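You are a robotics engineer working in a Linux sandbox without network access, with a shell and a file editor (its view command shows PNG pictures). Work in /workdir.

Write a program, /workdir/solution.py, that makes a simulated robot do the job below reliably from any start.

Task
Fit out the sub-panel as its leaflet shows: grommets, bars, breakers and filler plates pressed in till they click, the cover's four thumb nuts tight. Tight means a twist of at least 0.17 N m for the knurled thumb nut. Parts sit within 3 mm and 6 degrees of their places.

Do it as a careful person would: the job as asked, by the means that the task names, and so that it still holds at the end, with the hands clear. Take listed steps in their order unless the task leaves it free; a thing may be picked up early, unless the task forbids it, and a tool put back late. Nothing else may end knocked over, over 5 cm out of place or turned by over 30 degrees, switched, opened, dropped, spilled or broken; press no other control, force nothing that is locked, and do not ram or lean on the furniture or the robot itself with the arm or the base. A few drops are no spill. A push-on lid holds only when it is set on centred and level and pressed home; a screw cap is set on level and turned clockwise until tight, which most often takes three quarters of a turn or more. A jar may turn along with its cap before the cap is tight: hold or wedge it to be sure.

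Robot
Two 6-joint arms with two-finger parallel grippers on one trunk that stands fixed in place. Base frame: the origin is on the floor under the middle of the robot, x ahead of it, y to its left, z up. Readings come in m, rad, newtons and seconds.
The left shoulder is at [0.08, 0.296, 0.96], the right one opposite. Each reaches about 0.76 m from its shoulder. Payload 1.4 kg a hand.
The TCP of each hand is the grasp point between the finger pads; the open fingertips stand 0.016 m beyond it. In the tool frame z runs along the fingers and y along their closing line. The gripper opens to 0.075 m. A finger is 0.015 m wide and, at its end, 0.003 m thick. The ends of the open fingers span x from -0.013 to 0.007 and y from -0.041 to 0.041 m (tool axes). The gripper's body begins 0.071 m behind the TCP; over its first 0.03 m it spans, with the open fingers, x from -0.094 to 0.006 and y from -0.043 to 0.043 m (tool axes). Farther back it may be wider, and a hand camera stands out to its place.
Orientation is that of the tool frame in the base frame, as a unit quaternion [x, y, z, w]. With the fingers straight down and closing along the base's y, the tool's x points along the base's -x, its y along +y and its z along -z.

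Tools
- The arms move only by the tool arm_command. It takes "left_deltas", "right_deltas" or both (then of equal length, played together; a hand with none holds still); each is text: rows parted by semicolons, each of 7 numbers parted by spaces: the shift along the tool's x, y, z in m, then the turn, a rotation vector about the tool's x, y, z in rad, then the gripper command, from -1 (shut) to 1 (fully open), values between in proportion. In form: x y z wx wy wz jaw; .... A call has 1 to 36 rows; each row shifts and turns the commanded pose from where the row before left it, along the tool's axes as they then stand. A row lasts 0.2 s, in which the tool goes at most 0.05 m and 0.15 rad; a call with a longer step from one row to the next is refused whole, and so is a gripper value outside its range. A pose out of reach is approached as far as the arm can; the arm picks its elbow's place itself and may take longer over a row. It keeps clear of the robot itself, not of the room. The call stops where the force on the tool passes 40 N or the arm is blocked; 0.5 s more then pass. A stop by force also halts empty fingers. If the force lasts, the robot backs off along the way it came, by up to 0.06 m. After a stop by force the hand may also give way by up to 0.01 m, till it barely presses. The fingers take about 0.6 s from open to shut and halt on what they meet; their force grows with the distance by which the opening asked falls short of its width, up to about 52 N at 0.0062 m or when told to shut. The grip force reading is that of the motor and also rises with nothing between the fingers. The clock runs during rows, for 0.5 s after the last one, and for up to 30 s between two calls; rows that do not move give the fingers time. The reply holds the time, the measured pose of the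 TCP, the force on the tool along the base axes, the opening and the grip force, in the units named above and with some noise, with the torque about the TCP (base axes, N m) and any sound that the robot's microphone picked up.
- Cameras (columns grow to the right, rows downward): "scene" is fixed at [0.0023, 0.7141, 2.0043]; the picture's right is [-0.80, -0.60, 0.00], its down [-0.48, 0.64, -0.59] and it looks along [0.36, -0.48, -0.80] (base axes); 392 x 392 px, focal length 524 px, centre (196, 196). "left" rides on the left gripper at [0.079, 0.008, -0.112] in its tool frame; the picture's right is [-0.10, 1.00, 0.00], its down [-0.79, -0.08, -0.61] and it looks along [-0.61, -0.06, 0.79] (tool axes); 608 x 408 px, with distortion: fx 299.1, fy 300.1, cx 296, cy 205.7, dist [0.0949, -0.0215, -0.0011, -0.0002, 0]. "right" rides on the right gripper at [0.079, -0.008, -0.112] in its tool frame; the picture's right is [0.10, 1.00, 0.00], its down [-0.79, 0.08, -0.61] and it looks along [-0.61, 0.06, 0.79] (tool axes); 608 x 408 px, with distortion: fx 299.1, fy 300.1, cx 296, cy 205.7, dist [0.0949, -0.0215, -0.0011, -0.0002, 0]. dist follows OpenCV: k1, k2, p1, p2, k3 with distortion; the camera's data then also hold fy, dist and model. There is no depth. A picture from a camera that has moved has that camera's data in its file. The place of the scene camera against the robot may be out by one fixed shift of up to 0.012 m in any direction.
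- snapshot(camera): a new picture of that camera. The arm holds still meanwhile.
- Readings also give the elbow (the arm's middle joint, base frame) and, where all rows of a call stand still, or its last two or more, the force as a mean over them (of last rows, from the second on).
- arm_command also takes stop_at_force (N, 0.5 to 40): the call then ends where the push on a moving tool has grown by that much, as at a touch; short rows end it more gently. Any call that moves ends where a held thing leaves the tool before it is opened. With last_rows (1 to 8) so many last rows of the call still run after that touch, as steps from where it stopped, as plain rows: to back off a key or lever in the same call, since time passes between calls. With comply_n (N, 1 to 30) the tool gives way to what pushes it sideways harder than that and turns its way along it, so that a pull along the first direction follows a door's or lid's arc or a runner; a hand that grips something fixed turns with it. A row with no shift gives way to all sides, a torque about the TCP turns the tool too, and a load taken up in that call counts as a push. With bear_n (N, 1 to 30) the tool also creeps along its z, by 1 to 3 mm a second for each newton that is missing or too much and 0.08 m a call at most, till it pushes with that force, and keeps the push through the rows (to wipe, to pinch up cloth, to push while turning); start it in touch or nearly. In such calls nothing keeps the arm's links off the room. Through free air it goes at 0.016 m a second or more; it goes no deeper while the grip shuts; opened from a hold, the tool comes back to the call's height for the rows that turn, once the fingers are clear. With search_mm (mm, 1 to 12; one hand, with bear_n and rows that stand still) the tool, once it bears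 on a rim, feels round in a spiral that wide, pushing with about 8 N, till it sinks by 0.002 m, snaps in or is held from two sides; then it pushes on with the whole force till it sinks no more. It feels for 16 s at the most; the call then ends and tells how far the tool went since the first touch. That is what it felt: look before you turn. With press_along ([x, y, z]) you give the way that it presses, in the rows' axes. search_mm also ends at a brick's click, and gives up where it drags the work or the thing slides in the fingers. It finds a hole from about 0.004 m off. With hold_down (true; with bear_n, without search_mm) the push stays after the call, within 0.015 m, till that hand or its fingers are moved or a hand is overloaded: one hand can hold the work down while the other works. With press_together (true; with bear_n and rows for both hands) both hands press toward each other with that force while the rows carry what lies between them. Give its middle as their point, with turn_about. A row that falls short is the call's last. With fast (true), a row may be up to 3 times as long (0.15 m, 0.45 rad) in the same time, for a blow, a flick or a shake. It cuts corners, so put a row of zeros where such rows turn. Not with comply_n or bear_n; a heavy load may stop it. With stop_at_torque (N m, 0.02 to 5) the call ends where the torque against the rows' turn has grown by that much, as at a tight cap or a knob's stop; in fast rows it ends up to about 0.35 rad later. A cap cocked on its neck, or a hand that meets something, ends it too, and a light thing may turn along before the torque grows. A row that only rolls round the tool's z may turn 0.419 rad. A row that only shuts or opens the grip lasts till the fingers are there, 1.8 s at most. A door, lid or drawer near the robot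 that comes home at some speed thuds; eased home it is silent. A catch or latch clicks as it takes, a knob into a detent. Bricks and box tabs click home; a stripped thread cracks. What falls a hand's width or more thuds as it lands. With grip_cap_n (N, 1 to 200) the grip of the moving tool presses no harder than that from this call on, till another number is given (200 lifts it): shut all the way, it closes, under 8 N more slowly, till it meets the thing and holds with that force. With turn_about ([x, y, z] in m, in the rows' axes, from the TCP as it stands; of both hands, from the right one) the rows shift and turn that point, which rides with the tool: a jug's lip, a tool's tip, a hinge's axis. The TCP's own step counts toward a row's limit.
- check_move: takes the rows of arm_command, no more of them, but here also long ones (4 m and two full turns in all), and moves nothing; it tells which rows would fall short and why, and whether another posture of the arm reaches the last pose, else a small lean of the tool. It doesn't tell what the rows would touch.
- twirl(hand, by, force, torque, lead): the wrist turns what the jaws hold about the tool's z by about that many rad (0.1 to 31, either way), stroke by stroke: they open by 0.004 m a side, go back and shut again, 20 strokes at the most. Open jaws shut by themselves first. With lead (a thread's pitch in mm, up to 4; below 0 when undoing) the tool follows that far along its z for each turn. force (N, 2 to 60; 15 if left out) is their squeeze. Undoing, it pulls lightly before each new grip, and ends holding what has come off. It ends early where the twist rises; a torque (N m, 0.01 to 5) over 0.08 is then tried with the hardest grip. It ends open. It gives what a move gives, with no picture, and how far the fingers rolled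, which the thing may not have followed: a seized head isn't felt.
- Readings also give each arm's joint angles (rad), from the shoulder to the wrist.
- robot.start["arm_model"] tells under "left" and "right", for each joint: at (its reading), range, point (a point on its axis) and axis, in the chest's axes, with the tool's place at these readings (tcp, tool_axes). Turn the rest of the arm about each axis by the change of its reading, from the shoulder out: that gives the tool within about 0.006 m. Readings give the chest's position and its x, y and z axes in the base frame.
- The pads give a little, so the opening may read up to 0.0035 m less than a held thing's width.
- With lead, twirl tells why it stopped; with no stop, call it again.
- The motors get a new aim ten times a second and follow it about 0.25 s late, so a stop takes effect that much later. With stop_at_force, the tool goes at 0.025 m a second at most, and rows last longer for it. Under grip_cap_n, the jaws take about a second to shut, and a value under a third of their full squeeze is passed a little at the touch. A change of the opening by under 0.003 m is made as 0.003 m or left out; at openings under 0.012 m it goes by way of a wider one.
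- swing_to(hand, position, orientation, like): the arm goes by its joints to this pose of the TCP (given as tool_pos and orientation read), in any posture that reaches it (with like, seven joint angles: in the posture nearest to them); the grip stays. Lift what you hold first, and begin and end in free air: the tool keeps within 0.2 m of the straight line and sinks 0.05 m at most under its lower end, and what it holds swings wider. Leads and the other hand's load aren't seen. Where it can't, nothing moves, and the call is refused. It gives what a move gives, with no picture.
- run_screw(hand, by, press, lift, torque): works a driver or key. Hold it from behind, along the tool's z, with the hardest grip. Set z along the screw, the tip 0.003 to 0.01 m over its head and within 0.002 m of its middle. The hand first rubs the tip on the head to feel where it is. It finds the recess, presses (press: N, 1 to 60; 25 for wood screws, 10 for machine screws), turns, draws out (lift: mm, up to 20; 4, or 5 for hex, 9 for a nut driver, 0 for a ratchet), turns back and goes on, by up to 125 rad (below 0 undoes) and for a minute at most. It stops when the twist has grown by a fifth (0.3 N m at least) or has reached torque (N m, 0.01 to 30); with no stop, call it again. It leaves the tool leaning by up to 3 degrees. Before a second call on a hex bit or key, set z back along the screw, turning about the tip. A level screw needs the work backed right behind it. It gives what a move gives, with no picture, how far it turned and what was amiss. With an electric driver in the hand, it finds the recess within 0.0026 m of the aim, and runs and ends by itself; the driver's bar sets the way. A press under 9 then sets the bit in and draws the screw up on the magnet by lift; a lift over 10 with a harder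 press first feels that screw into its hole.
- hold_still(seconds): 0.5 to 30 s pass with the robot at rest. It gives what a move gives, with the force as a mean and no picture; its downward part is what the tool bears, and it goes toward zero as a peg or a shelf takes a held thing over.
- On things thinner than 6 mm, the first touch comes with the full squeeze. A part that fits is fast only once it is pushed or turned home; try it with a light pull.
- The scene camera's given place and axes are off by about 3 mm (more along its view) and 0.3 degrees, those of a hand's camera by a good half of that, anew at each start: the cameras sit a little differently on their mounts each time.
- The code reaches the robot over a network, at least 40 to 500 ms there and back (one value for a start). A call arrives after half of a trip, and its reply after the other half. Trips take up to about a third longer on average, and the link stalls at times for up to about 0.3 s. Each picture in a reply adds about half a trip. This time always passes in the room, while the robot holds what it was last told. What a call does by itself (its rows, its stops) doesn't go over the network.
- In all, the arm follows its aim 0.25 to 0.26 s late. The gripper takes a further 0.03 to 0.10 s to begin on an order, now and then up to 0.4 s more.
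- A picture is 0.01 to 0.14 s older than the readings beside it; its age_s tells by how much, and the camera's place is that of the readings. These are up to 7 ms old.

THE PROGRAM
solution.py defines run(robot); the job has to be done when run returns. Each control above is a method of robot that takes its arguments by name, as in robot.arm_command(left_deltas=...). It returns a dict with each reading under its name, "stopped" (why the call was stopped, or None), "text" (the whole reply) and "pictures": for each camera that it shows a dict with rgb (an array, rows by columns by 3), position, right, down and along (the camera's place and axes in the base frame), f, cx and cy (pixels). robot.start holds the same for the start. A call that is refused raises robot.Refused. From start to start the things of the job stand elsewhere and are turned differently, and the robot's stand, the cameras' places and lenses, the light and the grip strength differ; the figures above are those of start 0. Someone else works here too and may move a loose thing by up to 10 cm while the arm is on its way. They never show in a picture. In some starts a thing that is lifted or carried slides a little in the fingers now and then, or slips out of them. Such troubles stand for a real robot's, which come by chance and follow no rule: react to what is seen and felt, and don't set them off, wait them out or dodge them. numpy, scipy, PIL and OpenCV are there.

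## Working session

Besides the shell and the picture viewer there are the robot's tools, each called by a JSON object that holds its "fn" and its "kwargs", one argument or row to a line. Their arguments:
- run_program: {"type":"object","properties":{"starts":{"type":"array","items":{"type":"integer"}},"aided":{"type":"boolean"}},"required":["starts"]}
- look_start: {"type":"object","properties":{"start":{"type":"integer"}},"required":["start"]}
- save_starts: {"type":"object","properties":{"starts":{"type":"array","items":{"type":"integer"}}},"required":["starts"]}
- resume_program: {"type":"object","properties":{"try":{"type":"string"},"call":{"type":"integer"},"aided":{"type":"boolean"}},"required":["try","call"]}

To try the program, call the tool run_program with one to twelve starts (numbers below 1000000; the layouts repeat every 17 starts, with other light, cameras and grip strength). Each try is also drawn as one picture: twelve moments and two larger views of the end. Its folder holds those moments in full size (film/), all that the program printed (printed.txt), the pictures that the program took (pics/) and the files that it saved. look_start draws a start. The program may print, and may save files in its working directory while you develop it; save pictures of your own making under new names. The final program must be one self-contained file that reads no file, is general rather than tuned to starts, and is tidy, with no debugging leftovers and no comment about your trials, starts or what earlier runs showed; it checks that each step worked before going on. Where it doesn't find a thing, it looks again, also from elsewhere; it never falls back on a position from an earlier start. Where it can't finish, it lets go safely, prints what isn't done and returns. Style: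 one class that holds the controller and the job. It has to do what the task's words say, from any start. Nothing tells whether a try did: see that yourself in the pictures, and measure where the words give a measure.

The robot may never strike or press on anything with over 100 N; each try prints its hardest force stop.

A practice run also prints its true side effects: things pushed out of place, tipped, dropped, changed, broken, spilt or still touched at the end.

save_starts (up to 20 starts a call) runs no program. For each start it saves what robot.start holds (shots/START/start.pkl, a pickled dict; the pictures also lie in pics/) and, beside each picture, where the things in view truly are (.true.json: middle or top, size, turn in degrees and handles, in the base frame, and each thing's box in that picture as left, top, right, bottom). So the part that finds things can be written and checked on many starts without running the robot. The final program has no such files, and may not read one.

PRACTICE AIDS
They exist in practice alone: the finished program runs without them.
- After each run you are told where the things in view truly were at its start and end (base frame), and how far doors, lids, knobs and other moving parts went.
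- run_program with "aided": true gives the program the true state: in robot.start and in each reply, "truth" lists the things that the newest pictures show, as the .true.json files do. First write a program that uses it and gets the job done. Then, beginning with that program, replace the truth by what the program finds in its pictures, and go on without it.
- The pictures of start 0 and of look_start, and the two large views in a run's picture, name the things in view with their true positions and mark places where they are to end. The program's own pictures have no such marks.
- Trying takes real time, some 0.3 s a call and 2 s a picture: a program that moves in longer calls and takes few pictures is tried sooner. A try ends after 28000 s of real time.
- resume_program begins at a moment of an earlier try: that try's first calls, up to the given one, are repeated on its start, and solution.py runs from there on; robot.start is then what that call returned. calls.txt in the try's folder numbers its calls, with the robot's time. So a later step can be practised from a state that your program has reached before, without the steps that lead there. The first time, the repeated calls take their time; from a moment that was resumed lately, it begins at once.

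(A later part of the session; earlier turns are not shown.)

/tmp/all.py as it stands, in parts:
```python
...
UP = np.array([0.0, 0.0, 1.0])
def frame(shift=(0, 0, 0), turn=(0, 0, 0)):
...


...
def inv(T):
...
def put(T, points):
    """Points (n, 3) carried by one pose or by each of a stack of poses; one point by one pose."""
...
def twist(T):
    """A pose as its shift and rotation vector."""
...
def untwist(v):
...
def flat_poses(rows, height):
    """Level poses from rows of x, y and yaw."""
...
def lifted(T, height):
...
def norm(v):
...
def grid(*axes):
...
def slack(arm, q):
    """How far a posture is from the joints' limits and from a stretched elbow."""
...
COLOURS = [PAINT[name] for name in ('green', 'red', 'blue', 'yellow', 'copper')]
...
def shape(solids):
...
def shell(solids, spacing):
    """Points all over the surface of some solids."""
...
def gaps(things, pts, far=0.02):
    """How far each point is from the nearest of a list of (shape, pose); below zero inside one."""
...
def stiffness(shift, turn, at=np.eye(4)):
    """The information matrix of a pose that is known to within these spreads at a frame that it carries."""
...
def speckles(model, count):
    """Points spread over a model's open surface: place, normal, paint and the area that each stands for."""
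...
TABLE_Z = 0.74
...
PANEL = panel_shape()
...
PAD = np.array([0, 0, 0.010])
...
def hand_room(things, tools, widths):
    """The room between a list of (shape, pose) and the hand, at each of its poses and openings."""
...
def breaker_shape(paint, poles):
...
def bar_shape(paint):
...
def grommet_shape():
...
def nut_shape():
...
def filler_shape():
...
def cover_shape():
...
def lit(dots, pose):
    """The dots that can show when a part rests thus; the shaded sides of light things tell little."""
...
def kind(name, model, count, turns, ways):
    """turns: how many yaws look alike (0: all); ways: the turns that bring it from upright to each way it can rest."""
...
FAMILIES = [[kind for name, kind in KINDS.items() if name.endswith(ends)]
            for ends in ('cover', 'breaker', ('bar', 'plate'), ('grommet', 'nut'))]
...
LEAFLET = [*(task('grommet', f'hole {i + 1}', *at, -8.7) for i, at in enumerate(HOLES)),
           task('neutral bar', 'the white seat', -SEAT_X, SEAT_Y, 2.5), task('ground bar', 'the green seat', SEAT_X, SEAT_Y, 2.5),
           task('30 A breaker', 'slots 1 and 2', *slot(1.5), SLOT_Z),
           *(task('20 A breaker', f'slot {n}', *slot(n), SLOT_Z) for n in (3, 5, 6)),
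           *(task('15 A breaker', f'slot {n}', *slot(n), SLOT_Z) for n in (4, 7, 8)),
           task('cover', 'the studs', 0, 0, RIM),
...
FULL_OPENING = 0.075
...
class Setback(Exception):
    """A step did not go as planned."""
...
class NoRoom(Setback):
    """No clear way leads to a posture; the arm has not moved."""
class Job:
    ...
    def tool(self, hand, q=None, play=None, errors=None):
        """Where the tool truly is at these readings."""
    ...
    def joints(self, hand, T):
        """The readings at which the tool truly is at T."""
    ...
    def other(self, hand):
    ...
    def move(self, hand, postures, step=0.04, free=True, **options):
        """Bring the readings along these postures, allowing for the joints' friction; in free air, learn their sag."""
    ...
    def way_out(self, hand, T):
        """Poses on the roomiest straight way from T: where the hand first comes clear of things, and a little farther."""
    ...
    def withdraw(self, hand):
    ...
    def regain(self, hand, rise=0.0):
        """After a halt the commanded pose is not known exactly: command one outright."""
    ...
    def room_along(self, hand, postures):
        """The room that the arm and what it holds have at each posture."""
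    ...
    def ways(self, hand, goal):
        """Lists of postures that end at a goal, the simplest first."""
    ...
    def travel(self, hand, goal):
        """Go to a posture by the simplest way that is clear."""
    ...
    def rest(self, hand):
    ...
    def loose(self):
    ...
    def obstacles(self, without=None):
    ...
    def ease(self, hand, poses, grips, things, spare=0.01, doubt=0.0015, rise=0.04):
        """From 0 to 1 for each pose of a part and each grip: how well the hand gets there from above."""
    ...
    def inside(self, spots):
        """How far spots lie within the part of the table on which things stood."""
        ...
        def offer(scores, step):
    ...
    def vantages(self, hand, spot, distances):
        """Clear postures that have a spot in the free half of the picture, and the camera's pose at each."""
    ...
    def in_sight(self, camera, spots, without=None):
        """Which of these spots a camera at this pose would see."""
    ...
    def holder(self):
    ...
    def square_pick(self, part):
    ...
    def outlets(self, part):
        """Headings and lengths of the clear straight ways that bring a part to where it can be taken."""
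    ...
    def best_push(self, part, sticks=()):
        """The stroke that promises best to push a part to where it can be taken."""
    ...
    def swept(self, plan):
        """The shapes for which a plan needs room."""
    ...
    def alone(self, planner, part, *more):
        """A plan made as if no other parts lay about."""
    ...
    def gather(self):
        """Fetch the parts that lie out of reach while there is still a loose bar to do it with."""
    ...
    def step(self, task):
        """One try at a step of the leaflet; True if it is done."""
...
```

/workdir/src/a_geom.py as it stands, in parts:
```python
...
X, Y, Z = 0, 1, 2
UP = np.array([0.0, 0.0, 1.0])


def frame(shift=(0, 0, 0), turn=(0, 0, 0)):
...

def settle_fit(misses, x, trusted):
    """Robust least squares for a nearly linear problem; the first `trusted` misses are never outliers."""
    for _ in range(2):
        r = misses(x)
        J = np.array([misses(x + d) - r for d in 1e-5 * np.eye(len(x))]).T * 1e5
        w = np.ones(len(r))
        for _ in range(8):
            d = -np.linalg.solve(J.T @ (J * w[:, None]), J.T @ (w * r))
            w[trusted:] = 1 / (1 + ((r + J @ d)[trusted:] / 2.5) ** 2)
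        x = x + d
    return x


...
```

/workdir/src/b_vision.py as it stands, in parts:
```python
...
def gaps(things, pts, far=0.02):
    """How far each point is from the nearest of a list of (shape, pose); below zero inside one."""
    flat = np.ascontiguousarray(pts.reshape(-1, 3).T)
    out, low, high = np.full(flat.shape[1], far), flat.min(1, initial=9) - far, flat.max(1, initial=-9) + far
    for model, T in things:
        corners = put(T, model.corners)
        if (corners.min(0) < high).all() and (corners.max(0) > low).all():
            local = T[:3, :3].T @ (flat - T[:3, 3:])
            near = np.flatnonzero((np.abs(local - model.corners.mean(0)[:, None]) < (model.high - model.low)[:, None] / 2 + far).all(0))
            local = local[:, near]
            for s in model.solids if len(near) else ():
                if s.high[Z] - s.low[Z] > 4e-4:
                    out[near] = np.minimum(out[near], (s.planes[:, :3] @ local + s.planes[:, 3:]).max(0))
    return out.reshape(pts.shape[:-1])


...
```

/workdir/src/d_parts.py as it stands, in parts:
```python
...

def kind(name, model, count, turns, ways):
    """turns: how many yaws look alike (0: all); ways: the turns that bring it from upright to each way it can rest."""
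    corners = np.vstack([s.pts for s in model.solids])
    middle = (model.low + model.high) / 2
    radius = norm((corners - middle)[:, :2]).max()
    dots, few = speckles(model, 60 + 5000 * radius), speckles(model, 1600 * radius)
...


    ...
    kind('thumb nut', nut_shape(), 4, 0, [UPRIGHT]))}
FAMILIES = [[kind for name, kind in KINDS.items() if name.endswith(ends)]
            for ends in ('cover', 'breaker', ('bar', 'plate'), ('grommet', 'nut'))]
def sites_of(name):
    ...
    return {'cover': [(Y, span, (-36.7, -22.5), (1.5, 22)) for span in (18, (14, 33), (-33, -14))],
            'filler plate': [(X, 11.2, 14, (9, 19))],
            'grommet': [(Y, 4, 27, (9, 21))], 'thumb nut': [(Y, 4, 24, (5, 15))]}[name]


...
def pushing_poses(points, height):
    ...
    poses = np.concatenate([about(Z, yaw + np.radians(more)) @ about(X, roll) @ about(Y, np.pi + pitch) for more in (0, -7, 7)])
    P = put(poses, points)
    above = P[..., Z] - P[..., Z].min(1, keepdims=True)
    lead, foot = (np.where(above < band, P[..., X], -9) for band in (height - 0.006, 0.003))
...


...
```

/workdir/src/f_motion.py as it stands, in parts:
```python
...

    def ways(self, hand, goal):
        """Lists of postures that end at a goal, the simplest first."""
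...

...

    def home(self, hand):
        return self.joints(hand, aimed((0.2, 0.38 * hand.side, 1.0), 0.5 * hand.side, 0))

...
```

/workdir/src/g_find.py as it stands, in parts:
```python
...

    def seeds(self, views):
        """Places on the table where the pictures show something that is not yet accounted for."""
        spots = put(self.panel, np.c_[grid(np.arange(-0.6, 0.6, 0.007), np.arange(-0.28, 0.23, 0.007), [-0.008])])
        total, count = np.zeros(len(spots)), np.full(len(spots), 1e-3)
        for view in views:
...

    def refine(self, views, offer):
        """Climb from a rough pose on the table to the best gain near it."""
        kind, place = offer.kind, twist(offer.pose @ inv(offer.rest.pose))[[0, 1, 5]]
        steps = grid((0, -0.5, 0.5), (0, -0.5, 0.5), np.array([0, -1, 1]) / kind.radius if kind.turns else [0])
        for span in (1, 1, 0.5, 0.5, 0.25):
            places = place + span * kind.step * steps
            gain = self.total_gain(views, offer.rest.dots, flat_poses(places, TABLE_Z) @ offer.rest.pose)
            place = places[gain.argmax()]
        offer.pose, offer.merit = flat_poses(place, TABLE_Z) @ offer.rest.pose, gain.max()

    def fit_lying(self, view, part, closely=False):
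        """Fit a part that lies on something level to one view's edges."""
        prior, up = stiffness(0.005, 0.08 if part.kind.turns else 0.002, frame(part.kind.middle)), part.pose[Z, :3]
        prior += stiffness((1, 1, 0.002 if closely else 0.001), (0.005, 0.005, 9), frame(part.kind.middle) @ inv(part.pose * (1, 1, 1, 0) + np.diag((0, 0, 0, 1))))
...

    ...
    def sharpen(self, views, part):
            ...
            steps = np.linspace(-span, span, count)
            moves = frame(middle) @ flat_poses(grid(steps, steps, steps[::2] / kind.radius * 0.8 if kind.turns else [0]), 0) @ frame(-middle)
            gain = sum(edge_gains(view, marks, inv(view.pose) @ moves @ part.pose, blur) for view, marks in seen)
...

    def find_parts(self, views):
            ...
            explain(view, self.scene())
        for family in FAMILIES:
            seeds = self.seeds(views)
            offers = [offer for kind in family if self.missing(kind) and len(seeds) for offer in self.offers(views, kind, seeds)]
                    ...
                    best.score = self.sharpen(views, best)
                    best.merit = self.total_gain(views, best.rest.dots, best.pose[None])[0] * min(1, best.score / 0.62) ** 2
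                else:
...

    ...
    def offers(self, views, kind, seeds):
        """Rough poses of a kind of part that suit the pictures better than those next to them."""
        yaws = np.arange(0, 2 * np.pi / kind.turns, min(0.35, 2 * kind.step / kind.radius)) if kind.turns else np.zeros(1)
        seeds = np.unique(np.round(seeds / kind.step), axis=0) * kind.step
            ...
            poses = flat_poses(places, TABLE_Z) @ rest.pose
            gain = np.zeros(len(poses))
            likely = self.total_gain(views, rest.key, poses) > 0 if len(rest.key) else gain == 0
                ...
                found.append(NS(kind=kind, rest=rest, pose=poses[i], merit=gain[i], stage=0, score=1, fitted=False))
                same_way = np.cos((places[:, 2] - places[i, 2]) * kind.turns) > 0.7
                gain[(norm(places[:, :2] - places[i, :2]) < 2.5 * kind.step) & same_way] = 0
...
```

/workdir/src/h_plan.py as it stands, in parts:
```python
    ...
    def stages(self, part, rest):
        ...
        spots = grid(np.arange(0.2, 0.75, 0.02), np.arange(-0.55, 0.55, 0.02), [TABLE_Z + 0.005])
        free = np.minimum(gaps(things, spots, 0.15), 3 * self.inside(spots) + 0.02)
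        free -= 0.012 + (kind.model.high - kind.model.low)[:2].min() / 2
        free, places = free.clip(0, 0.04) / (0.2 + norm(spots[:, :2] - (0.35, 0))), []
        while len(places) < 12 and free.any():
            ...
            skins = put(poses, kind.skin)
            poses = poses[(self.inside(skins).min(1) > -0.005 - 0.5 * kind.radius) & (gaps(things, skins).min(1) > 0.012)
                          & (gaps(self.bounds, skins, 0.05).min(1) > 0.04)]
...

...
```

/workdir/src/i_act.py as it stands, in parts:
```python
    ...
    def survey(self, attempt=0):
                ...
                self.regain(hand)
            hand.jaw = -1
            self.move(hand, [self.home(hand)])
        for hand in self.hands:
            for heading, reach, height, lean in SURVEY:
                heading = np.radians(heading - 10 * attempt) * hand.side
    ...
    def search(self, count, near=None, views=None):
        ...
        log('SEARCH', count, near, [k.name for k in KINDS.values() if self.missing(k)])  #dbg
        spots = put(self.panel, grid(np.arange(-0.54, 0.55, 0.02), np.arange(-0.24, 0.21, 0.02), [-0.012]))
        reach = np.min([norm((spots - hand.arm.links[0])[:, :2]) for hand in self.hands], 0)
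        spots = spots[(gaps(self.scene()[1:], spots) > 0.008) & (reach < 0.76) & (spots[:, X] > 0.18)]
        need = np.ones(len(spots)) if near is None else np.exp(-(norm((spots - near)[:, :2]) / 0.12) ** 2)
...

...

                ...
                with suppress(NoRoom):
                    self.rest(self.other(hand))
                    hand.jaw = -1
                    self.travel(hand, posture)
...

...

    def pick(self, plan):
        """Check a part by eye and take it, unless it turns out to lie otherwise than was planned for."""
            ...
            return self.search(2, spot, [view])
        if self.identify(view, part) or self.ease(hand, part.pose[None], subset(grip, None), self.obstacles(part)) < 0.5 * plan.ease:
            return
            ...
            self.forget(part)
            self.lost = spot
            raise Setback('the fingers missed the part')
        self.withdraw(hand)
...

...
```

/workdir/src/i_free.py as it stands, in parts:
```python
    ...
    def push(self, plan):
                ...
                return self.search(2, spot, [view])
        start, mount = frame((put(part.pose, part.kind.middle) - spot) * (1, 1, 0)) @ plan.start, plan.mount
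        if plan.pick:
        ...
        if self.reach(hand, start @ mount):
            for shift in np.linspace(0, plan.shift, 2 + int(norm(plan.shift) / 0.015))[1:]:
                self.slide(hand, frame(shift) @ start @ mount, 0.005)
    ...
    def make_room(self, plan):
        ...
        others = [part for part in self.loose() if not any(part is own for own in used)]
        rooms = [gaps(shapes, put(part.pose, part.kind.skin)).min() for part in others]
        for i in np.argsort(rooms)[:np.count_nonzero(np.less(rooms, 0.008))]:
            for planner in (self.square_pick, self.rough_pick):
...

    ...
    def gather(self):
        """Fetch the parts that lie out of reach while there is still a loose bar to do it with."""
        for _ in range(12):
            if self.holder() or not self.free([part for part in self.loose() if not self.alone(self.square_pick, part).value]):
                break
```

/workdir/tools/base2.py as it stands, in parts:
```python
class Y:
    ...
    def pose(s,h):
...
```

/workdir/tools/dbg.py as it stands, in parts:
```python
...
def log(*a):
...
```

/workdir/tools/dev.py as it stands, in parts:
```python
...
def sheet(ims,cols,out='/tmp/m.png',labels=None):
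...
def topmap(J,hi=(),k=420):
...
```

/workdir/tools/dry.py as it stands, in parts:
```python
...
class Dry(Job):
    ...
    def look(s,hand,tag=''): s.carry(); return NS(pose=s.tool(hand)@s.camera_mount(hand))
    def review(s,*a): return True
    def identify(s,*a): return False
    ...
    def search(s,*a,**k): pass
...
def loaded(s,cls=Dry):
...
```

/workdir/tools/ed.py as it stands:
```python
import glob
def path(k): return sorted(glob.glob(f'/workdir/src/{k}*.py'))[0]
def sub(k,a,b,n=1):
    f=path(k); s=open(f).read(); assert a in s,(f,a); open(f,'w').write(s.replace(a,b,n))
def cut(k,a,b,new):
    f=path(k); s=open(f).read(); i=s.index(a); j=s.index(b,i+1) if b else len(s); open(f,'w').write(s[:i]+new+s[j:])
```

```bash
cd /workdir/tools; cat > /tmp/e.py <<'EOF'
from ed import *
sub('b','''    flat = np.ascontiguousarray(pts.reshape(-1, 3).T)
''','''    if pts.size > 300000 and len(pts) > 1:
        return np.concatenate([gaps(things, half, far) for half in np.array_split(pts, 2)])
    flat = np.ascontiguousarray(pts.reshape(-1, 3).T)
''')
sub('d','''    P = put(poses, points)
''','''    P = put(poses, points[points[:, Z] > points[:, Z].max() - 0.031])
''')
sub('h','''        free = np.minimum(gaps(things, spots, 0.15), 3 * self.inside(spots) + 0.02)
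        free -= 0.012 + (kind.model.high - kind.model.low)[:2].min() / 2
''','''        free = gaps(things, spots, 0.16) - 0.012 - (kind.model.high - kind.model.low)[:2].min() / 2
        free = np.minimum(free, 3 * self.inside(spots) - 0.3 * kind.radius)
''')
sub('h','''(self.inside(skins).min(1) > -0.005 - 0.5 * kind.radius)''','''(self.inside(skins).min(1) > -0.01 - 4 * kind.radius ** 2)''')
cut('i_act','''    def pick(self, plan):''','''        if self.identify(view, part) or''','''    def inspect(self, hand, part, postures):
        """Look closely at a part, from one of these postures or else from a vantage; gives the view if all lies as was thought."""
        spot, dots = put(part.pose, part.kind.middle), put(part.pose, part.kind.few[:, :3])
        self.rest(self.other(hand))
        merits = np.minimum(slack(hand.arm, postures) / 10, self.room_along(hand, postures)).clip(-1, 0.012)
        if merits.max(initial=0) < 0.003:
            postures, cameras = self.vantages(hand, spot, (0.06, 0.1, 0.15, 0.22))
            merits = [self.in_sight(camera, dots, part).mean() / norm(camera[:3, 3] - spot) for camera in cameras]
        if not len(merits):
            raise NoRoom('there is no clear view of the part')
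        self.travel(hand, postures[np.argmax(merits)])
        view = self.look(hand, 'inspect')
        return view if self.review(view, part) else self.search(2, spot, [view])

    def pick(self, plan):
        """Check a part by eye and take it, unless it turns out to lie otherwise than was planned for."""
        hand, part, grip = plan.hand, plan.part, plan.grip
        part.pose, hand.jaw = plan.pose, min(1, 2 * (grip.width + grip.extra + 0.01) / FULL_OPENING - 1)
        tools = part.pose @ grip.tool @ frame(np.outer((0.06, 0.04, 0.02, 0), -UP))
        view = self.inspect(hand, part, self.joints(hand, lifted(tools, (TABLE_Z + 0.105 - tools[:, Z, 3]).clip(0.02 * np.arange(4), 0.1))))
''')
sub('i_act','''        if self.identify(view, part) or self.ease(''','''        if not view or self.identify(view, part) or self.ease(''')
sub('i_act','''            self.lost = spot
            raise Setback('the fingers missed''','''            self.lost = put(part.pose, part.kind.middle)
            raise Setback('the fingers missed''')
cut('i_free','''        self.rest(self.other(hand))
        postures, cameras''','''        start, mount =''','''        hand.jaw = -1
        if not self.inspect(hand, part, np.zeros((0, 6))):
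            return
''')
sub('i_free','''if not self.alone(self.square_pick, part).value]''','''if self.alone(self.square_pick, part).value < 0.2]''')
EOF
PYTHONPATH=. python3 /tmp/e.py; sed -i "s/w in('pick','SETBACK','FAILED','hand','stand','ASIDE')/w in('pick','SETBACK','FAILED','hand','stand','ASIDE','PUSH')/" sg; ./par dry.py "[123,17]" "[131]"
```

```text
123 73s 156MB 0:l78 1:r55 2:l17sr78 3:l46h 4:l46h 5:l34h 6:l41 7:l28h 8:l14h 9:l14hh 10:r04hh 11:r02sFAIL(there is no  [[0.16, -0.1]]) 12:r48sr96 13:l99a240/0 14:r91a231/6 15:r96a240/0 16:l40a225/12 17:l35 18:l40sr87
17 34s 214MB 0:r65 1:r73 2:<mmet l stick 0.11 [ 0. 39.]>l00Ps<mmet l stick 0.39 [-36.  89.]>l00Psl06sr78 3:l41h 4:l41 5:l55 6:l30 7:l25h 8:l13h 9:r30 10:l12h 11:l02sl16h 12:r45sr89 13:l98a231/6 14:r85a99/42 15:r85a240/6 16:l75a69/48 17:r33 18:l35sr70
131 153s 216MB 0:r78 1:l77 2:r66 3:l20~Ps< nut r11 0.34 [ -1. -96.]>< nut l11 0.18 [  3. 236.]>< nut l stick 0.28 [  -2. -196.]>l00Psl23h 4:l34h 5:l33h 6:l24h 7:l40h 8:r24sr51 9:l16h 10:l23h 11:l16sr47 12:r99 13:r99a240/0 14:r99a240/0 15:r89a240/0 16:l96a216/12 17:r54 18:<late l11 0.05 [ 1. 59.]>FAIL(no filler pl [[0.18, -0.01]])
```

```bash
cd /workdir; cat > /tmp/t1.py <<'EOF'
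from dry import *
import traceback
J=loaded(123)
for i in range(11):
    tk=LEAFLET[i]; c=[p for p in J.loose() if p.kind is tk.kind]; c.sort(key=lambda p:-p.pose[0,3]); c[0].pose,c[0].fitted=J.panel@tk.seat,True
os.environ['V']='1'
try: J.step(LEAFLET[11])
except Setback: traceback.print_exc()
h=J.holder(); print(J.trace)
if h:
    T=J.tool(h); print(T.round(3), h.q.round(2), h.grip.way, J.room_along(h,h.q[None]))
    things=J.obstacles(h.held)
    print([ (hand_room([t],T[None],h.width)*1000).round() for t in things if hand_room([t],T[None],h.width)<0.015], [gaps([t],put(h.held.pose,h.held.kind.skin)).min().round(4) for t in things])
    n,f=J.way_out(h,T); print(f[:3,3]-T[:3,3])
EOF
cd tools; PYTHONPATH=. python3 /tmp/t1.py 2>&1 | cut -c1-250; cat > /tmp/t2.py <<'EOF'
from dry import *
J=loaded(131)
f=[p for p in J.parts if p.kind.name=='filler plate' and p.pose[0,3]<0.2][0]
print(f.pose.round(3), J.panel.round(3))
p=J.alone(J.square_pick,f); print(p.value, getattr(p,'ease',0))
bars=[p for p in J.parts if p.kind.name.endswith('bar')]
print(J.alone(J.rough_pick,f).value)
print([(round(np.degrees(a)),l.round(2)) for a,l in J.alone(lambda p:list(J.outlets(p)),f)])
t=time.time(); p=J.alone(J.best_push,f); print(p.value,getattr(p,'shift',0),time.time()-t)
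t=time.time(); p=J.alone(lambda p:J.best_push(p,bars),f,*bars); print(p.value,getattr(p,'shift',0),time.time()-t)
EOF
PYTHONPATH=. python3 /tmp/t2.py
```

```text
Traceback (most recent call last):
  File "/tmp/t1.py", line 1, in <module>
    from dry import *
  File "/workdir/tools/dry.py", line 1, in <module>
    from dev import *
  File "/workdir/tools/dev.py", line 3, in <module>
    open('/tmp/all.py','w').write(build.src); exec(compile(build.src,'/tmp/all.py','exec'))
                                              ~~~~^^^^^^^^^^^^^^^^^^^^^^^^^^^^^^^^^^^^^^^^^
  File "/tmp/all.py", line 10, in <module>
    import cv2
ModuleNotFoundError: No module named 'cv2'Traceback (most recent call last):
  File "/tmp/t2.py", line 1, in <module>
    from dry import *
  File "/workdir/tools/dry.py", line 1, in <module>
    from dev import *
  File "/workdir/tools/dev.py", line 3, in <module>
    open('/tmp/all.py','w').write(build.src); exec(compile(build.src,'/tmp/all.py','exec'))
                                              ~~~~^^^^^^^^^^^^^^^^^^^^^^^^^^^^^^^^^^^^^^^^^
  File "/tmp/all.py", line 10, in <module>
    import cv2
ModuleNotFoundError: No module named 'cv2'
```

```bash
cd /workdir; tools/r < /tmp/t1.py 2>&1 | cut -c1-250;  tools/r < /tmp/t2.py
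```

```text
Traceback (most recent call last):
  File "/workdir/tools/_tmp12262.py", line 8, in <module>
    try: J.step(LEAFLET[11])
         ~~~~~~^^^^^^^^^^^^^
  File "/tmp/all.py", line 2156, in step
    hand, seat = self.bring(task)
                 ~~~~~~~~~~^^^^^^
  File "/tmp/all.py", line 1756, in bring
    self.hand_over(hand, step) if step.how == 'hand over' else self.stand(hand, step)
                                                               ~~~~~~~~~~^^^^^^^^^^^^
  File "/workdir/tools/dry.py", line 37, in stand
    def stand(s,hand,step): s.note('s'); Job.stand(s,hand,step)
                                         ~~~~~~~~~^^^^^^^^^^^^^
  File "/tmp/all.py", line 1693, in stand
    self.travel(hand, self.raised(hand, T, 0.05))
    ~~~~~~~~~~~^^^^^^^^^^^^^^^^^^^^^^^^^^^^^^^^^^
  File "/tmp/all.py", line 1126, in travel
    raise NoRoom('there is no clear way')
dev.NoRoom: there is no clear way
pick 15 A breaker right depth 1 value 0.03 then stand ease 0.29 [ 0.158 -0.111  0.752]
   travel right way 0 room 2 ends [16. 13.]
   travel right way 60 room -9 ends [16.  5.]
stand right depth 1 value 0.14
   travel right way 60 room -16 ends [ 1. 16.]
['r02', 's']
[[-0.55  -0.734 -0.399  0.192]
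 [-0.595  0.68  -0.43  -0.07 ]
 [ 0.586  0.001 -0.81   0.795]
 [ 0.     0.     0.     1.   ]] [ 0.96  0.95  1.5   1.39 -0.09  0.17] 135.49999698556468 [0.0008343]
[array([5.])] [np.float64(0.02), np.float64(0.02), np.float64(0.02), np.float64(0.02), np.float64(0.02), np.float64(0.02), np.float64(0.02), np.float64(0.02), np.float64(0.02), np.float64(0.02), np.float64(0.02), np.float64(0.02), np.float64(0.02), n
[0.    0.    0.005]
[[ 0.806 -0.592  0.     0.178]
 [ 0.592  0.806  0.    -0.068]
 [ 0.     0.     1.     0.74 ]
 [ 0.     0.     0.     1.   ]] [[-0.012  1.     0.     0.361]
 [-1.    -0.012 -0.    -0.136]
 [-0.     0.     1.     0.762]
 [ 0.     0.     0.     1.   ]]
0 0
0
[(89, np.float64(0.25))]
0.14530399682428435 [0.00309949 0.25598124 0.        ] 2.2927205562591553
0 0 0.8242659568786621
```

```bash
cd /workdir; cat > /tmp/t2.py <<'EOF'
from dry import *
J=loaded(131)
for i in range(3):
    tk=LEAFLET[i]; c=[p for p in J.loose() if p.kind is tk.kind]; c[0].pose,c[0].fitted=J.panel@tk.seat,True
os.environ['V']='1'
J.gather()
f=[p for p in J.parts if p.kind.name=='filler plate' and p.pose[0,3]<0.2][0]
print([(round(np.degrees(a)),l.round(2)) for a,l in J.alone(lambda p:list(J.outlets(p)),f)])
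p=J.alone(J.best_push,f); print(p.value,getattr(p,'shift',0))
shapes=J.swept(p)
print([(o.kind.name,o.pose[:2,3].round(3),gaps(shapes,put(o.pose,o.kind.skin)).min().round(4),J.square_pick(o).value) for o in J.loose() if o.pose[0,3]<0.3])
sheet([topmap(J,k=520)],1)
EOF
tools/r < /tmp/t2.py | grep -v travel | cut -c1-1200
```

```text
ASIDE neutral bar left value 0.57 extra 4 [0.224 0.073 0.748]
PUSH thumb nut right value 0.34 [ 0.224 -0.257  0.748] [-0.001 -0.096  0.   ] 0.011
   pushed [-0.2 -0.1 -0. ]
   pushed [-0.2 -0.1 -0. ]
   pushed [-0.2 -0.1 -0. ]
   pushed [-0.2 -0.1 -0. ]
   pushed [-0.3 -0.1 -0. ]
   pushed [-0.3 -0.  -0. ]
   pushed [-0.4  0.  -0. ]
ASIDE thumb nut right value 1.01 extra 0 [ 0.222 -0.347  0.748]
PUSH thumb nut right value 0.19 [ 0.227 -0.147  0.748] [-0.002 -0.196  0.   ] 0.011
   pushed [-0.1 -0.2 -0. ]
   pushed [-0.1 -0.2 -0. ]
   pushed [-0.1 -0.2 -0. ]
   pushed [-0.1 -0.2 -0. ]
   pushed [-0.2 -0.2 -0. ]
   pushed [-0.2 -0.1 -0. ]
   pushed [-0.2 -0.1 -0. ]
   pushed [-0.2 -0.1 -0. ]
   pushed [-0.2 -0.1 -0. ]
   pushed [-0.2 -0.1 -0. ]
   pushed [-0.2 -0.1 -0. ]
   pushed [-0.3 -0.1 -0. ]
   pushed [-0.3 -0.1 -0. ]
   pushed [-0.3 -0.  -0. ]
PUSH thumb nut left value 0.28 [ 0.18  -0.143  0.748] [-0.002 -0.196  0.   ] stick
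   pushed [-0.1  0.  -0.1]
   pushed [-0.1  0.  -0.1]
   pushed [-0.1  0.  -0.1]
   pushed [-0.1  0.1 -0.1]
   pushed [-0.1  0.1 -0.1]
   pushed [-0.1  0.1 -0.1]
   pushed [-0.1  0.1 -0.1]
   pushed [-0.1  0.1 -0.1]
   pushed [-0.1  0.1 -0.1]
   pushed [-0.1  0.1 -0.1]
   pushed [-0.1  0.1 -0.1]
   pushed [-0.1  0.1 -0.1]
   pushed [-0.1  0.1 -0.1]
   pushed [-0.1  0.1 -0.1]
[(89, np.float64(0.25))]
0.14530399682428435 [0.00309949 0.25598124 0.        ]
[('15 A breaker', array([0.158, 0.281]), np.float64(0.009), np.float64(0.962762505469182)), ('neutral bar', array([0.281, 0.079]), np.float64(0.02), np.float64(0.8795344002063787)), ('filler plate', array([0.245, 0.152]), np.float64(0.02), np.float64(1.004891462909915)), ('filler plate', array([ 0.178, -0.068]), np.float64(-0.0037), 0), ('thumb nut', array([0.186, 0.362]), np.float64(0.02), np.float64(0.9897562297321134)), ('thumb nut', array([ 0.178, -0.333]), np.float64(0.02), np.float64(0.5329981704189216)), ('thumb nut', array([ 0.225, -0.337]), np.float64(0.02), np.float64(1.00976))]
```

```bash
cd /workdir/tools; cat > /tmp/e.py <<'EOF'
from ed import *
sub('i_free','''        rooms = [gaps(shapes, put(part.pose, part.kind.skin)).min() for part in others]
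        for i in np.argsort(rooms)[:np.count_nonzero(np.less(rooms, 0.008))]:''','''        rooms = [gaps(shapes, put(part.pose, part.kind.skin), 0.04).min() for part in others]
        for i in np.argsort(rooms)[:np.count_nonzero(np.less(rooms, 0.025))]:''')
sub('i_free','''            for shift in np.linspace(0, plan.shift, 2 + int(norm(plan.shift) / 0.015))[1:]:''','''            for shift in np.linspace(0, plan.shift, 2 + int(norm(plan.shift) / 0.012))[1:8 if part.kind.turns else 12]:''')
sub('i_free','for _ in range(12):','for _ in range(24):')
cut('f','''    def ways(self, hand, goal):''','''    def home(self''','''    def ways(self, hand, start, goal):
        """Lists of postures that lead from a start to a goal, the simplest first."""
        rise, home = np.array([0, -0.12, 0, 0.12, 0, 0]), self.home(hand)
        for via in ([], [np.r_[goal[0], home[1:]]], [home]):
            for a, b in ((0, 0), (1, 1), (2, 1), (1, 2), (2, 2), (3, 3), (4, 4)):
                yield [start + a * rise, *via, goal + b * rise, goal]
        for spread in np.linspace(0.1, 0.5, 40):
            shares = self.random.uniform(0, 0.6, (2, 6))
            yield [*(start, goal) + shares * (home - (start, goal)) + self.random.normal(0, spread / 2, (2, 6)), goal]

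    def best_way(self, hand, start, goal):
        """The simplest way that is clear, by how much it is so, and whether it at least touches nothing."""
        ends, best = np.minimum(self.room_along(hand, np.array([start, goal])), 0.016), NS(margin=-1)
        for count, way in enumerate(self.ways(hand, start, goal)):
            knots = np.vstack([start, np.clip(way, *(hand.arm.limits + (0.03, -0.03)).T)])
            path = between(knots, 0.03)
            need = np.min([0.13 * np.abs(path - q).max(1) + 0.8 * end - 0.001 for q, end in zip((start, goal), ends)], 0).clip(max=0.013)
            room = np.minimum(self.room_along(hand, path), (slack(hand.arm, path) + 0.1) / 5)
            if (room - need).min() > best.margin:
                best = NS(margin=(room - need).min(), postures=knots[1:][norm(np.diff(knots, axis=0)) > 0],
                          clear=(room - need.clip(max=0.002)).min() > -0.001 and ends[1] > -0.002)
            if best.margin > -0.0001 * max(0, count - 20):
                break
        log(f'   travel {hand.name} way {count} room {best.margin * 1000:.0f} ends', (ends * 1000).round())  #dbg
        return best

    def escape(self, hand, q):
        """Postures that wind from a tight spot up into the open: a tree of small steps grows where it is roomy, high and new."""
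        pads, steps, parents, uses = self.tool(hand, q[None]) @ frame(PAD), np.zeros((1, 6)), np.array([-1]), np.zeros(1)
        postures, rooms, scale = q[None], self.room_along(hand, q[None]), np.repeat([0.004, 0.03], 3)
        for _ in range(120):
            heights = pads[:, Z, 3] - TABLE_Z
            if ((heights > 0.14) & (rooms > 0.012)).any():
                way = [np.argmax((heights > 0.14) & (rooms > 0.012))]
                while parents[way[0]] >= 0:
                    way.insert(0, parents[way[0]])
                log(f'   escape {len(way)} of {len(pads)} room {rooms[way[1:]].min(initial=1) * 1000:.1f}')  #dbg
                return postures[way]
            cells = np.unique(np.round(twist(pads @ inv(pads[0])) / scale / 4), axis=0, return_inverse=True)[1].ravel()
            odds = np.exp(25 * heights + 250 * rooms.clip(max=0.013)) / np.bincount(cells)[cells] / (1 + uses) ** 2
            stems = self.random.choice(len(pads), 150, p=odds / odds.sum())
            np.add.at(uses, stems, 0.2)
            tries = (0.8 * steps[stems] + self.random.normal(0, 0.8, (150, 6))).clip(-2, 2)
            tried = self.joints(hand, pads[stems] @ untwist(tries * scale) @ frame(-PAD))
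            room = np.minimum(self.room_along(hand, tried), (slack(hand.arm, tried) - 0.02) / 3)
            good = room > np.minimum(rooms[stems] - 0.0002, 0.003)
            good &= room > min(rooms[0], 0.003) - 0.0006
            pads, steps, parents, uses, postures, rooms = (np.concatenate([old, new[good]]) for old, new in zip(
                (pads, steps, parents, uses, postures, rooms), (self.tool(hand, tried) @ frame(PAD), tries, stems, 0 * room, tried, room)))
        raise NoRoom('there is no clear way')

    def travel(self, hand, goal):
        """Go to a posture by the simplest way that is clear."""
        if hand.astray:
            self.regain(hand)
        if self.room_along(hand, hand.q[None])[0] < 0.005:
            self.withdraw(hand)
        out, back, way = hand.q[None], goal[None], self.best_way(hand, hand.q, goal)
        if way.margin < -0.007 or not way.clear:
            with suppress(NoRoom):
                out, back = self.escape(hand, hand.q), self.escape(hand, goal)
                way = self.best_way(hand, out[-1], back[-1])
        if not way.clear:
            raise NoRoom('there is no clear way')
        for postures, step in ((out[1:], 0.008), (way.postures, 0.04), (back[-2::-1], 0.008)):
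            if len(postures):
                self.move(hand, postures, step)

''')
sub('a','''def settle_fit(''','''def between(knots, step):
    """Rows that run straight from knot to knot in steps of at most this size, without the last knot."""
    return np.vstack([np.linspace(a, b, 1 + int(np.abs(b - a).max() / step), endpoint=False) for a, b in zip(knots, knots[1:])])


def settle_fit(''')
EOF
PYTHONPATH=. python3 /tmp/e.py; cd ..; time tools/r < /tmp/t1.py 2>&1 | cut -c1-250 | head -40
```

```text
pick 15 A breaker right depth 1 value 0.03 then stand ease 0.29 [ 0.158 -0.111  0.752]
   travel right way 0 room 2 ends [16. 13.]
   travel right way 60 room -9 ends [16.  5.]
   escape 1 of 1 room 1000.0
   escape 16 of 1622 room 4.1
   travel right way 0 room 6 ends [16. 16.]
stand right depth 1 value 0.15
   travel right way 60 room -17 ends [ 0. 16.]
   escape 20 of 2043 room 3.0
   escape 3 of 301 room 18.5
   travel right way 0 room 4 ends [16. 16.]
pick 15 A breaker right depth 0 value 0.38 then seat ease 0.97 [ 0.26  -0.09   0.778]
   travel right way 0 room 6 ends [16. 16.]
   travel right way 0 room 6 ends [16. 16.]
seat right depth 0 value 0.83
   travel right way 34 room -1 ends [16.  7.]
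['r02', 's', 'r37']
real	0m16.561s
user	0m29.202s
sys	0m0.764s
```

```bash
cd /workdir/tools; cat > /tmp/e.py <<'EOF'
from ed import *
cut('f','''        out, back, way = hand.q[None]''','''    def home(self''','''        if self.room_along(hand, goal[None])[0] < -0.002:
            raise NoRoom('there is no room for the hand')
        way = self.best_way(hand, hand.q, goal)
        legs = [(way.postures, 0.04)] * way.clear
        if way.margin < -0.007 or not way.clear:
            with suppress(NoRoom):
                out, back = self.escape(hand, hand.q), self.escape(hand, goal)
                way = self.best_way(hand, out[-1], back[-1])
                legs = [(out[1:], 0.008), (way.postures, 0.04), (back[-2::-1], 0.008)] if way.clear else legs
        if not legs:
            raise NoRoom('there is no clear way')
        for postures, step in legs:
            if len(postures):
                self.move(hand, postures, step)

''')
sub('f','clear=(room - need.clip(max=0.002)).min() > -0.001 and ends[1] > -0.002)','clear=bool((room - need.clip(max=0.002)).min() > -0.001))')
sub('f','''                return postures[way]
''','''                return np.vstack([q, (postures[way[:-1]] + postures[way[1:]]) / 2])
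''')
cut('d','def kind(name','FAMILIES','''def kind(name, model, count, turns, ways, falls):
    """turns: how many yaws look alike (0: all); ways, falls: turns in degrees to how it is laid out and how it may land."""
    corners = np.vstack([s.pts for s in model.solids])
    middle = (model.low + model.high) / 2
    radius = norm((corners - middle)[:, :2]).max()
    dots, few = speckles(model, 60 + 5000 * radius), speckles(model, 1600 * radius)
    poses = [frame(turn=np.radians([*turn, 0])) @ frame(-middle) for turn in [(0, 0)] + ways + falls]
    rests = [NS(pose=lifted(T, -put(T, corners)[:, Z].min()), dots=lit(dots, T), few=lit(few, T), odds=1 if i <= len(ways) else 0.85,
                key=lit(dots[np.isin(dots[:, 6], COLOURS)][::4], T), turns=turns if i <= len(ways) or T[Z, Z] < -0.99 else 1)
             for i, T in enumerate(poses)]
    return NS(name=name, model=model, count=count, turns=turns, rests=rests[:1 + len(ways)], landings=rests, middle=middle,
              radius=radius, few=few, skin=shell(model.solids, radius / 7), step=max(0.007, radius / 10))


ON_SIDES, ON_EDGES, UPSIDE_DOWN = [(0, 90), (0, -90)], [(90, 0), (-90, 0)], [(180, 0)]
KINDS = {k.name: k for k in (
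    kind('cover', cover_shape(), 1, 1, [], []),
    kind('30 A breaker', breaker_shape('green', 2), 1, 1, ON_SIDES, ON_EDGES + [(133, 0), (-133, 0), (-154, 0)]),
    kind('20 A breaker', breaker_shape('red', 1), 3, 1, ON_SIDES, ON_EDGES),
    kind('15 A breaker', breaker_shape('blue', 1), 3, 1, ON_SIDES, ON_EDGES),
    kind('neutral bar', bar_shape('white'), 1, 2, ON_EDGES, UPSIDE_DOWN),
    kind('ground bar', bar_shape('green'), 1, 2, ON_EDGES, UPSIDE_DOWN),
    kind('filler plate', filler_shape(), 2, 2, [], UPSIDE_DOWN + [(0, 90), (0, 125)]),
    kind('grommet', grommet_shape(), 3, 0, [], UPSIDE_DOWN + [(90, 0)]),
    kind('thumb nut', nut_shape(), 4, 0, [], UPSIDE_DOWN + [(90, 0)]))}
''')
sub('a','''UP = np.array([0.0, 0.0, 1.0])
''','''UP = np.array([0.0, 0.0, 1.0])
QUARTER = np.pi / 2
''')
sub('d',"""'filler plate': [(X, 11.2, 14, (9, 19))],""","""'filler plate': [(X, 11.2, 14, (9, 19)), (X, 25, 30, (0, 9)), (Y, 16, 54, (0, 9)), (Z, 25, (17, 27), (0, 9))],""")
cut('g','''    def seeds(self, views):''','''        total, count''','''    def levels(self, spots):
        """The height on which a part would lie at each spot; only after a mishap can one lie on the panel."""
        if not self.mishaps:
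            return np.full(spots.shape[:-1], TABLE_Z)
        heights, fixed = np.arange(0.1, 0, -0.001), [(part.kind.model, part.pose) for part in self.parts if part.fitted]
        filled = gaps(fixed + [(PANEL, self.panel)], spots[..., None, :] * (1, 1, 0) + np.outer(TABLE_Z + heights, UP)) < 0.0005
        return TABLE_Z + (filled * heights).max(-1)

    def surface(self, step, margin):
        """Spots all over the table, a little above it."""
        spots = put(self.panel, grid(np.arange(-0.54 - margin, 0.55 + margin, step), np.arange(-0.24 - margin, 0.2 + margin, step), [0]))
        return np.c_[spots[:, :2], self.levels(spots) + 0.012]

    def seeds(self, views, spots):
        """Those of some spots at which the pictures show something that is not yet accounted for."""
''')
sub('g','np.array([0, -1, 1]) / kind.radius if kind.turns else [0])','np.array([0, -1, 1]) / kind.radius if offer.rest.turns else [0])')
sub('g','kind, place = offer.kind, twist(offer.pose @ inv(offer.rest.pose))[[0, 1, 5]]','kind, (place, level) = offer.kind, np.split(twist(offer.pose @ inv(offer.rest.pose))[[X, Y, 5, Z]], [3])')
sub('g','flat_poses(places, TABLE_Z) @ offer.rest.pose)','flat_poses(places, level[0]) @ offer.rest.pose)')
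sub('g','flat_poses(place, TABLE_Z) @ offer.rest.pose, gain.max()','flat_poses(place, level[0]) @ offer.rest.pose, gain.max()')
sub('g','prior, up = stiffness(0.005, 0.08 if part.kind.turns else 0.002, frame(part.kind.middle)), part.pose[Z, :3]','prior = stiffness(0.005, (0.08, 0.08, 0.08 if part.kind.turns else 0.002), frame(part.kind.middle))')
sub('g','steps[::2] / kind.radius * 0.8 if kind.turns else [0])','steps[::2] / kind.radius * 0.8 if part.rest.turns else [0])')
sub('g','''        for family in FAMILIES:
            seeds = self.seeds(views)''','''        spots = self.surface(0.007, 0.04)
        for family in FAMILIES:
            seeds = self.seeds(views, spots)''')
sub('g','* min(1, best.score / 0.62) ** 2','* min(1, best.rest.odds * best.score / 0.62) ** 2')
cut('g','''        yaws = np.arange(0, 2 * np.pi / kind.turns''','''            gain = np.zeros(len(poses))''','''        seeds, found = np.unique(np.round(seeds / kind.step), axis=0) * kind.step, []
        footprint = grid((-1, 1), (-1, 1), [0]) * (kind.model.high - kind.model.low).min() / 4
        levels = self.levels(np.c_[seeds, 0 * seeds[:, X]][:, None] + footprint).max(1)
        for rest in kind.landings if self.mishaps else kind.rests:
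            yaws = np.arange(0, 2 * np.pi / rest.turns, min(0.35, 2 * kind.step / kind.radius)) if rest.turns else np.zeros(1)
            places = np.c_[np.repeat(seeds, len(yaws), 0), np.tile(yaws, len(seeds))]
            poses = flat_poses(places, np.repeat(levels, len(yaws))) @ rest.pose
''')
sub('g','* kind.turns) > 0.7','* rest.turns) > 0.7')
sub('i_act','''        spots = put(self.panel, grid(np.arange(-0.54, 0.55, 0.02), np.arange(-0.24, 0.21, 0.02), [-0.012]))
''','''        spots = self.surface(0.02, 0)
''')
sub('i_act','(reach < 0.76) & (spots[:, X] > 0.18)]','(reach < 0.76) & (spots[:, X] > 0.14)]')
EOF
PYTHONPATH=. python3 /tmp/e.py; cd ..; grep -n "UPRIGHT\|ON_SIDES" src/*; sed -n 95,150p src/e_job.py
```

```text
src/d_parts.py:68:ON_SIDES, ON_EDGES, UPSIDE_DOWN = [(0, 90), (0, -90)], [(90, 0), (-90, 0)], [(180, 0)]
src/d_parts.py:71:    kind('30 A breaker', breaker_shape('green', 2), 1, 1, ON_SIDES, ON_EDGES + [(133, 0), (-133, 0), (-154, 0)]),
src/d_parts.py:72:    kind('20 A breaker', breaker_shape('red', 1), 3, 1, ON_SIDES, ON_EDGES),
src/d_parts.py:73:    kind('15 A breaker', breaker_shape('blue', 1), 3, 1, ON_SIDES, ON_EDGES),
        back = inv(self.locate(view).pose)
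        robot = [(model, back @ T) for model, T in self.limbs(hand) + self.arm_shapes(self.other(hand)) + [(TRUNK, np.eye(4))]]
        robot += hand_shapes(hand.width, inv(self.camera_mount(hand)), PALM)
        hit = cast([(TABLE, back @ frame((0, 0, TABLE_Z)))] + robot, rays_at(view, coarse_pixels(view)))
        blocked = (hit.thing > 0).reshape(-1, len(range(0, view.size[0], COARSE))).astype(np.uint8)
        view.whole = view.valid
        view.valid = view.whole & (cv2.dilate(cv2.resize(blocked, view.size), np.ones((9, 9))) == 0)
        return view

    def locate(self, view):
        view.pose = self.tool(view.hand, view.q, view.play) @ self.camera_mount(view.hand)
        return view

    def sight_panel(self, view, found):
        """Keep a fit of the panel for the calibration; a little is allowed for what the arm's model lacks."""
        loose = np.linalg.inv(found.info + stiffness(1, 1)) + np.linalg.inv(stiffness(4e-4, 0.0015))
        self.sightings.append(NS(hand=view.hand, q=view.q, play=view.play, back=inv(found.T),
                                 root=np.linalg.cholesky(np.linalg.inv(loose)).T))

    def calibrate(self):
        """Fit the panel's place and both arms' reading errors to all sightings of the panel."""
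        stacks = [[np.array([getattr(s, key) for s in self.sightings if s.hand is hand])
                   for key in ('q', 'play', 'back', 'root')] for hand in self.hands]

        def place(x):
            return frame((x[0], x[1], TABLE_Z + PANEL_HEIGHT / 1000), (0, 0, x[2]))

        def misses(x):
            errors = x[3:].reshape(2, -1)
            out = [((errors - ERROR_MEAN) / ERROR_SPREAD).ravel()]
            for hand, e, (q, play, back, root) in zip(self.hands, errors, stacks):
                out += [m.root @ twist(m.back @ inv(self.camera_mount(hand, e))) for m in hand.mount_fits]
                if len(q):
                    seen = inv(self.tool(hand, q, play, e) @ self.camera_mount(hand, e)) @ place(x)
                    out.append(np.einsum('nij,nj->ni', root, twist(back @ seen)).ravel())
            return np.concatenate(out)

        start = np.r_[twist(self.panel)[[0, 1, 5]], self.hands[0].errors, self.hands[1].errors]
        x = settle_fit(misses, start, len(start) - 3)
        self.panel = place(x)
        self.hands[0].errors, self.hands[1].errors = x[3:].reshape(2, -1)
        self.misses = misses(x)  #dbg

    def fit_mount(self, view):
        """The open fingers in a picture tell how the camera sits on the hand."""
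        hand = view.hand
        pair = shape([solid('hand', put(T, s.pts) * 1000, step=2)
                      for model, T in hand_shapes(view.width)[:2] for s in model.solids[:2]])
        lower = NS(**{**vars(view), 'valid': view.whole & (np.arange(view.size[1]) < view.centre[1] + 90)[:, None]})
        found = fit(lower, pair, inv(hand.mount), prior=stiffness(0.02, 0.004), reaches=(5, 3, 2))
        if found and found.score > 0.4:
            loose = np.linalg.inv(found.info + stiffness(0.02, 0.004)) + np.linalg.inv(stiffness(4e-4, 0.002))
            hand.mount_fits.append(NS(back=inv(found.T), root=np.linalg.cholesky(np.linalg.inv(loose)).T))

    # ------------------------------------------------------------ finding the panel
```

```bash
cd /workdir; ls data/lay_*; cd tools; ./par dry.py "[17,18,19,20,21,22,123,24,25]" "[131,26,27,28,129,30,132,133]"
```

```text
data/lay_123.pkl
data/lay_129.pkl
data/lay_131.pkl
data/lay_132.pkl
data/lay_133.pkl
data/lay_135.pkl
data/lay_136.pkl
data/lay_139.pkl
data/lay_17.pkl
data/lay_18.pkl
data/lay_19.pkl
data/lay_20.pkl
data/lay_21.pkl
data/lay_22.pkl
data/lay_23.pkl
data/lay_24.pkl
data/lay_25.pkl
data/lay_26.pkl
data/lay_27.pkl
data/lay_28.pkl
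data/lay_29.pkl
data/lay_30.pkl
data/lay_31.pkl
data/lay_32.pkl
data/lay_33.pkl
17 62s 191MB 0:r65 1:r73 2:<mmet l stick 0.11 [ 0. 39.]>l00Ps<mmet l stick 0.39 [-36.  89.]>l00Psl06sr78 3:l41h 4:l41 5:l55 6:l30 7:l25h 8:l13h 9:r30 10:l12h 11:l02sl16h 12:r45sr89 13:l98a234/6 14:r85a99/42 15:r85a240/6 16:l75a69/48 17:r33sr45 18:l35sr70
18 54s 191MB 0:r58 1:r64 2:r69 3:l34h 4:l34h 5:l20sl52 6:l14h 7:l21h 8:l35Psl99Psl03hh 9:l14h 10:l03sl13h 11:l02sl16h 12:r85 13:l96a207/12 14:r85a87/42 15:r99a240/0 16:l75a45/48 17:r46 18:l35sr70
19 22s 191MB 0:r78 1:r78 2:r73 3:l37h 4:l22h 5:l32h 6:l33 7:l37h 8:l21h 9:r39 10:l21h 11:l19sr39 12:r60 13:l99a237/0 14:r96a168/18 15:r99a240/0 16:-- 17:l26sr53 18:l39sr78
20 27s 191MB 0:r78 1:r78 2:r76 3:l46h 4:l46h 5:r27sr69 6:l21h 7:l37h 8:r07sr40 9:l21h 10:l14h 11:l09sl21h 12:r73 13:r99a240/6 14:r93a147/18 15:r99a240/0 16:-- 17:r52 18:r59
21 35s 191MB 0:l78 1:r75 2:l30 3:l15h 4:l41h 5:l27h 6:l36 7:l55 8:l30 9:l13sl35 10:l09hh 11:l08hh 12:r93 13:l99a240/6 14:r89a105/36 15:r99a240/6 16:l78a102/42 17:l24 18:l35sr70
22 24s 191MB 0:r78 1:r75 2:r73 3:l16h 4:l29h 5:l34h 6:l17h 7:l10h 8:l04sl21h 9:l17h 10:l17h 11:l17h 12:r96 13:l98a234/6 14:r93a114/30 15:r94a240/0 16:r28a87/48 17:r47 18:l39sr77
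123 54s 191MB 0:l78 1:r55 2:l17sr78 3:l46h 4:l46h 5:l34h 6:l41 7:l28h 8:l14h 9:l14hh 10:r04hh 11:r02sl34 12:r48sr96 13:l99a240/0 14:r91a231/6 15:r96a240/0 16:l40a225/12 17:l35 18:l40sr87
24 25s 191MB 0:r78 1:r78 2:r78 3:l98 4:l33h 5:l27h 6:l18h 7:l05h 8:-- 9:l18sr36 10:l19h 11:l16h 12:r96 13:l99a240/0 14:r93a123/30 15:r97a240/6 16:l85a96/36 17:l24sr50 18:l27sr77
25 29s 191MB 0:l78 1:r78 2:l68 3:l97 4:l33h 5:l27sl70 6:l20sl40 7:l31h 8:l18h 9:l40 10:l16h 11:l09hh 12:r96 13:l99a240/0 14:r96a141/24 15:r99a240/0 16:r43a132/30 17:l25 18:l39sr77
131 340s 217MB 0:r78 1:l77 2:r66 3:r41~Ps< nut l11 0.18 [  3. 236.]>< nut l11 0.32 [ 1. 96.]>r99Psr87Ps< nut r11 0.34 [ -1. -96.]>l56Ps< nut r stick 0.28 [  -2. -196.]>r00Ps< nut r stick 0.48 [ -1. -76.]>r00Psl99PFAIL(there is no  [[0.35, 0.37]]) 4:l85 5:l33h 6:l22h 7:r39sr84 8:-- 9:l16h 10:l23h 11:l11sl24h 12:r99 13:r99a240/0 14:r99a237/0 15:r86a240/0 16:l96a216/12 17:r54 18:<late l11 0.10 [ 1. 58.]><late r stick 0.35 [ 1. 96.]>r00Psl08sr94
26 29s 217MB 0:l78 1:l54 2:-- 3:l43h 4:l35h 5:l26sl66 6:l37 7:l23h 8:l09hh 9:l34 10:l11sl29 11:l05sl19h 12:r93 13:l99a240/0 14:r89a111/36 15:r99a240/6 16:l85a108/42 17:r47 18:l35sr70
27 21s 217MB 0:r78 1:r78 2:r45 3:l35h 4:l41sr97 5:l37h 6:l20h 7:l36h 8:l18h 9:l40 10:l22h 11:l14h 12:r48sr96 13:l99a240/0 14:r96a153/24 15:r99a240/0 16:l93a135/30 17:l31 18:l46
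28 17s 217MB 0:l78 1:l78 2:r04 3:l34h 4:l35h 5:l27sl70 6:l39 7:l69 8:l15h 9:l40 10:l19sr44 11:l18h 12:r48sr96 13:l99a240/0 14:r96a138/24 15:r99a240/0 16:r52a147/24 17:r41 18:l39sr77
129 25s 217MB 0:r78 1:r62 2:r46 3:r31h 4:l20h 5:l38h 6:l32 7:l37h 8:l16h 9:l18h 10:l18h 11:l16h 12:r98 13:l99a240/6 14:r96a147/18 15:r99a240/0 16:r73a99/36 17:l26sr53 18:l44sr87
30 25s 217MB 0:r78 1:l72 2:r55 3:l51~Psl12h 4:l41h 5:l24h 6:l20h 7:l29h 8:r11h 9:l34 10:l14h 11:l12h 12:r97 13:l99a240/0 14:r96a153/18 15:r99a240/0 16:l89a117/36 17:l26sr52 18:l44sr87
132 18s 217MB 0:l78 1:r78 2:-- 3:l98 4:l32h 5:l76 6:l41 7:l70 8:l14h 9:l18h 10:l17h 11:l11h 12:r48sr96 13:l99a240/0 14:r98a225/12 15:r94a240/0 16:r32sl98a231/6 17:l42 18:l40sr87
133 24s 217MB 0:l78 1:r18 2:r15 3:l40h 4:l36h 5:l19h 6:l36 7:l29h 8:l14h 9:l20h 10:l21h 11:l15h 12:r48sr96 13:l99a240/0 14:r78a228/12 15:l91a240/0 16:l73a231/6 17:l41 18:l37sr86
```

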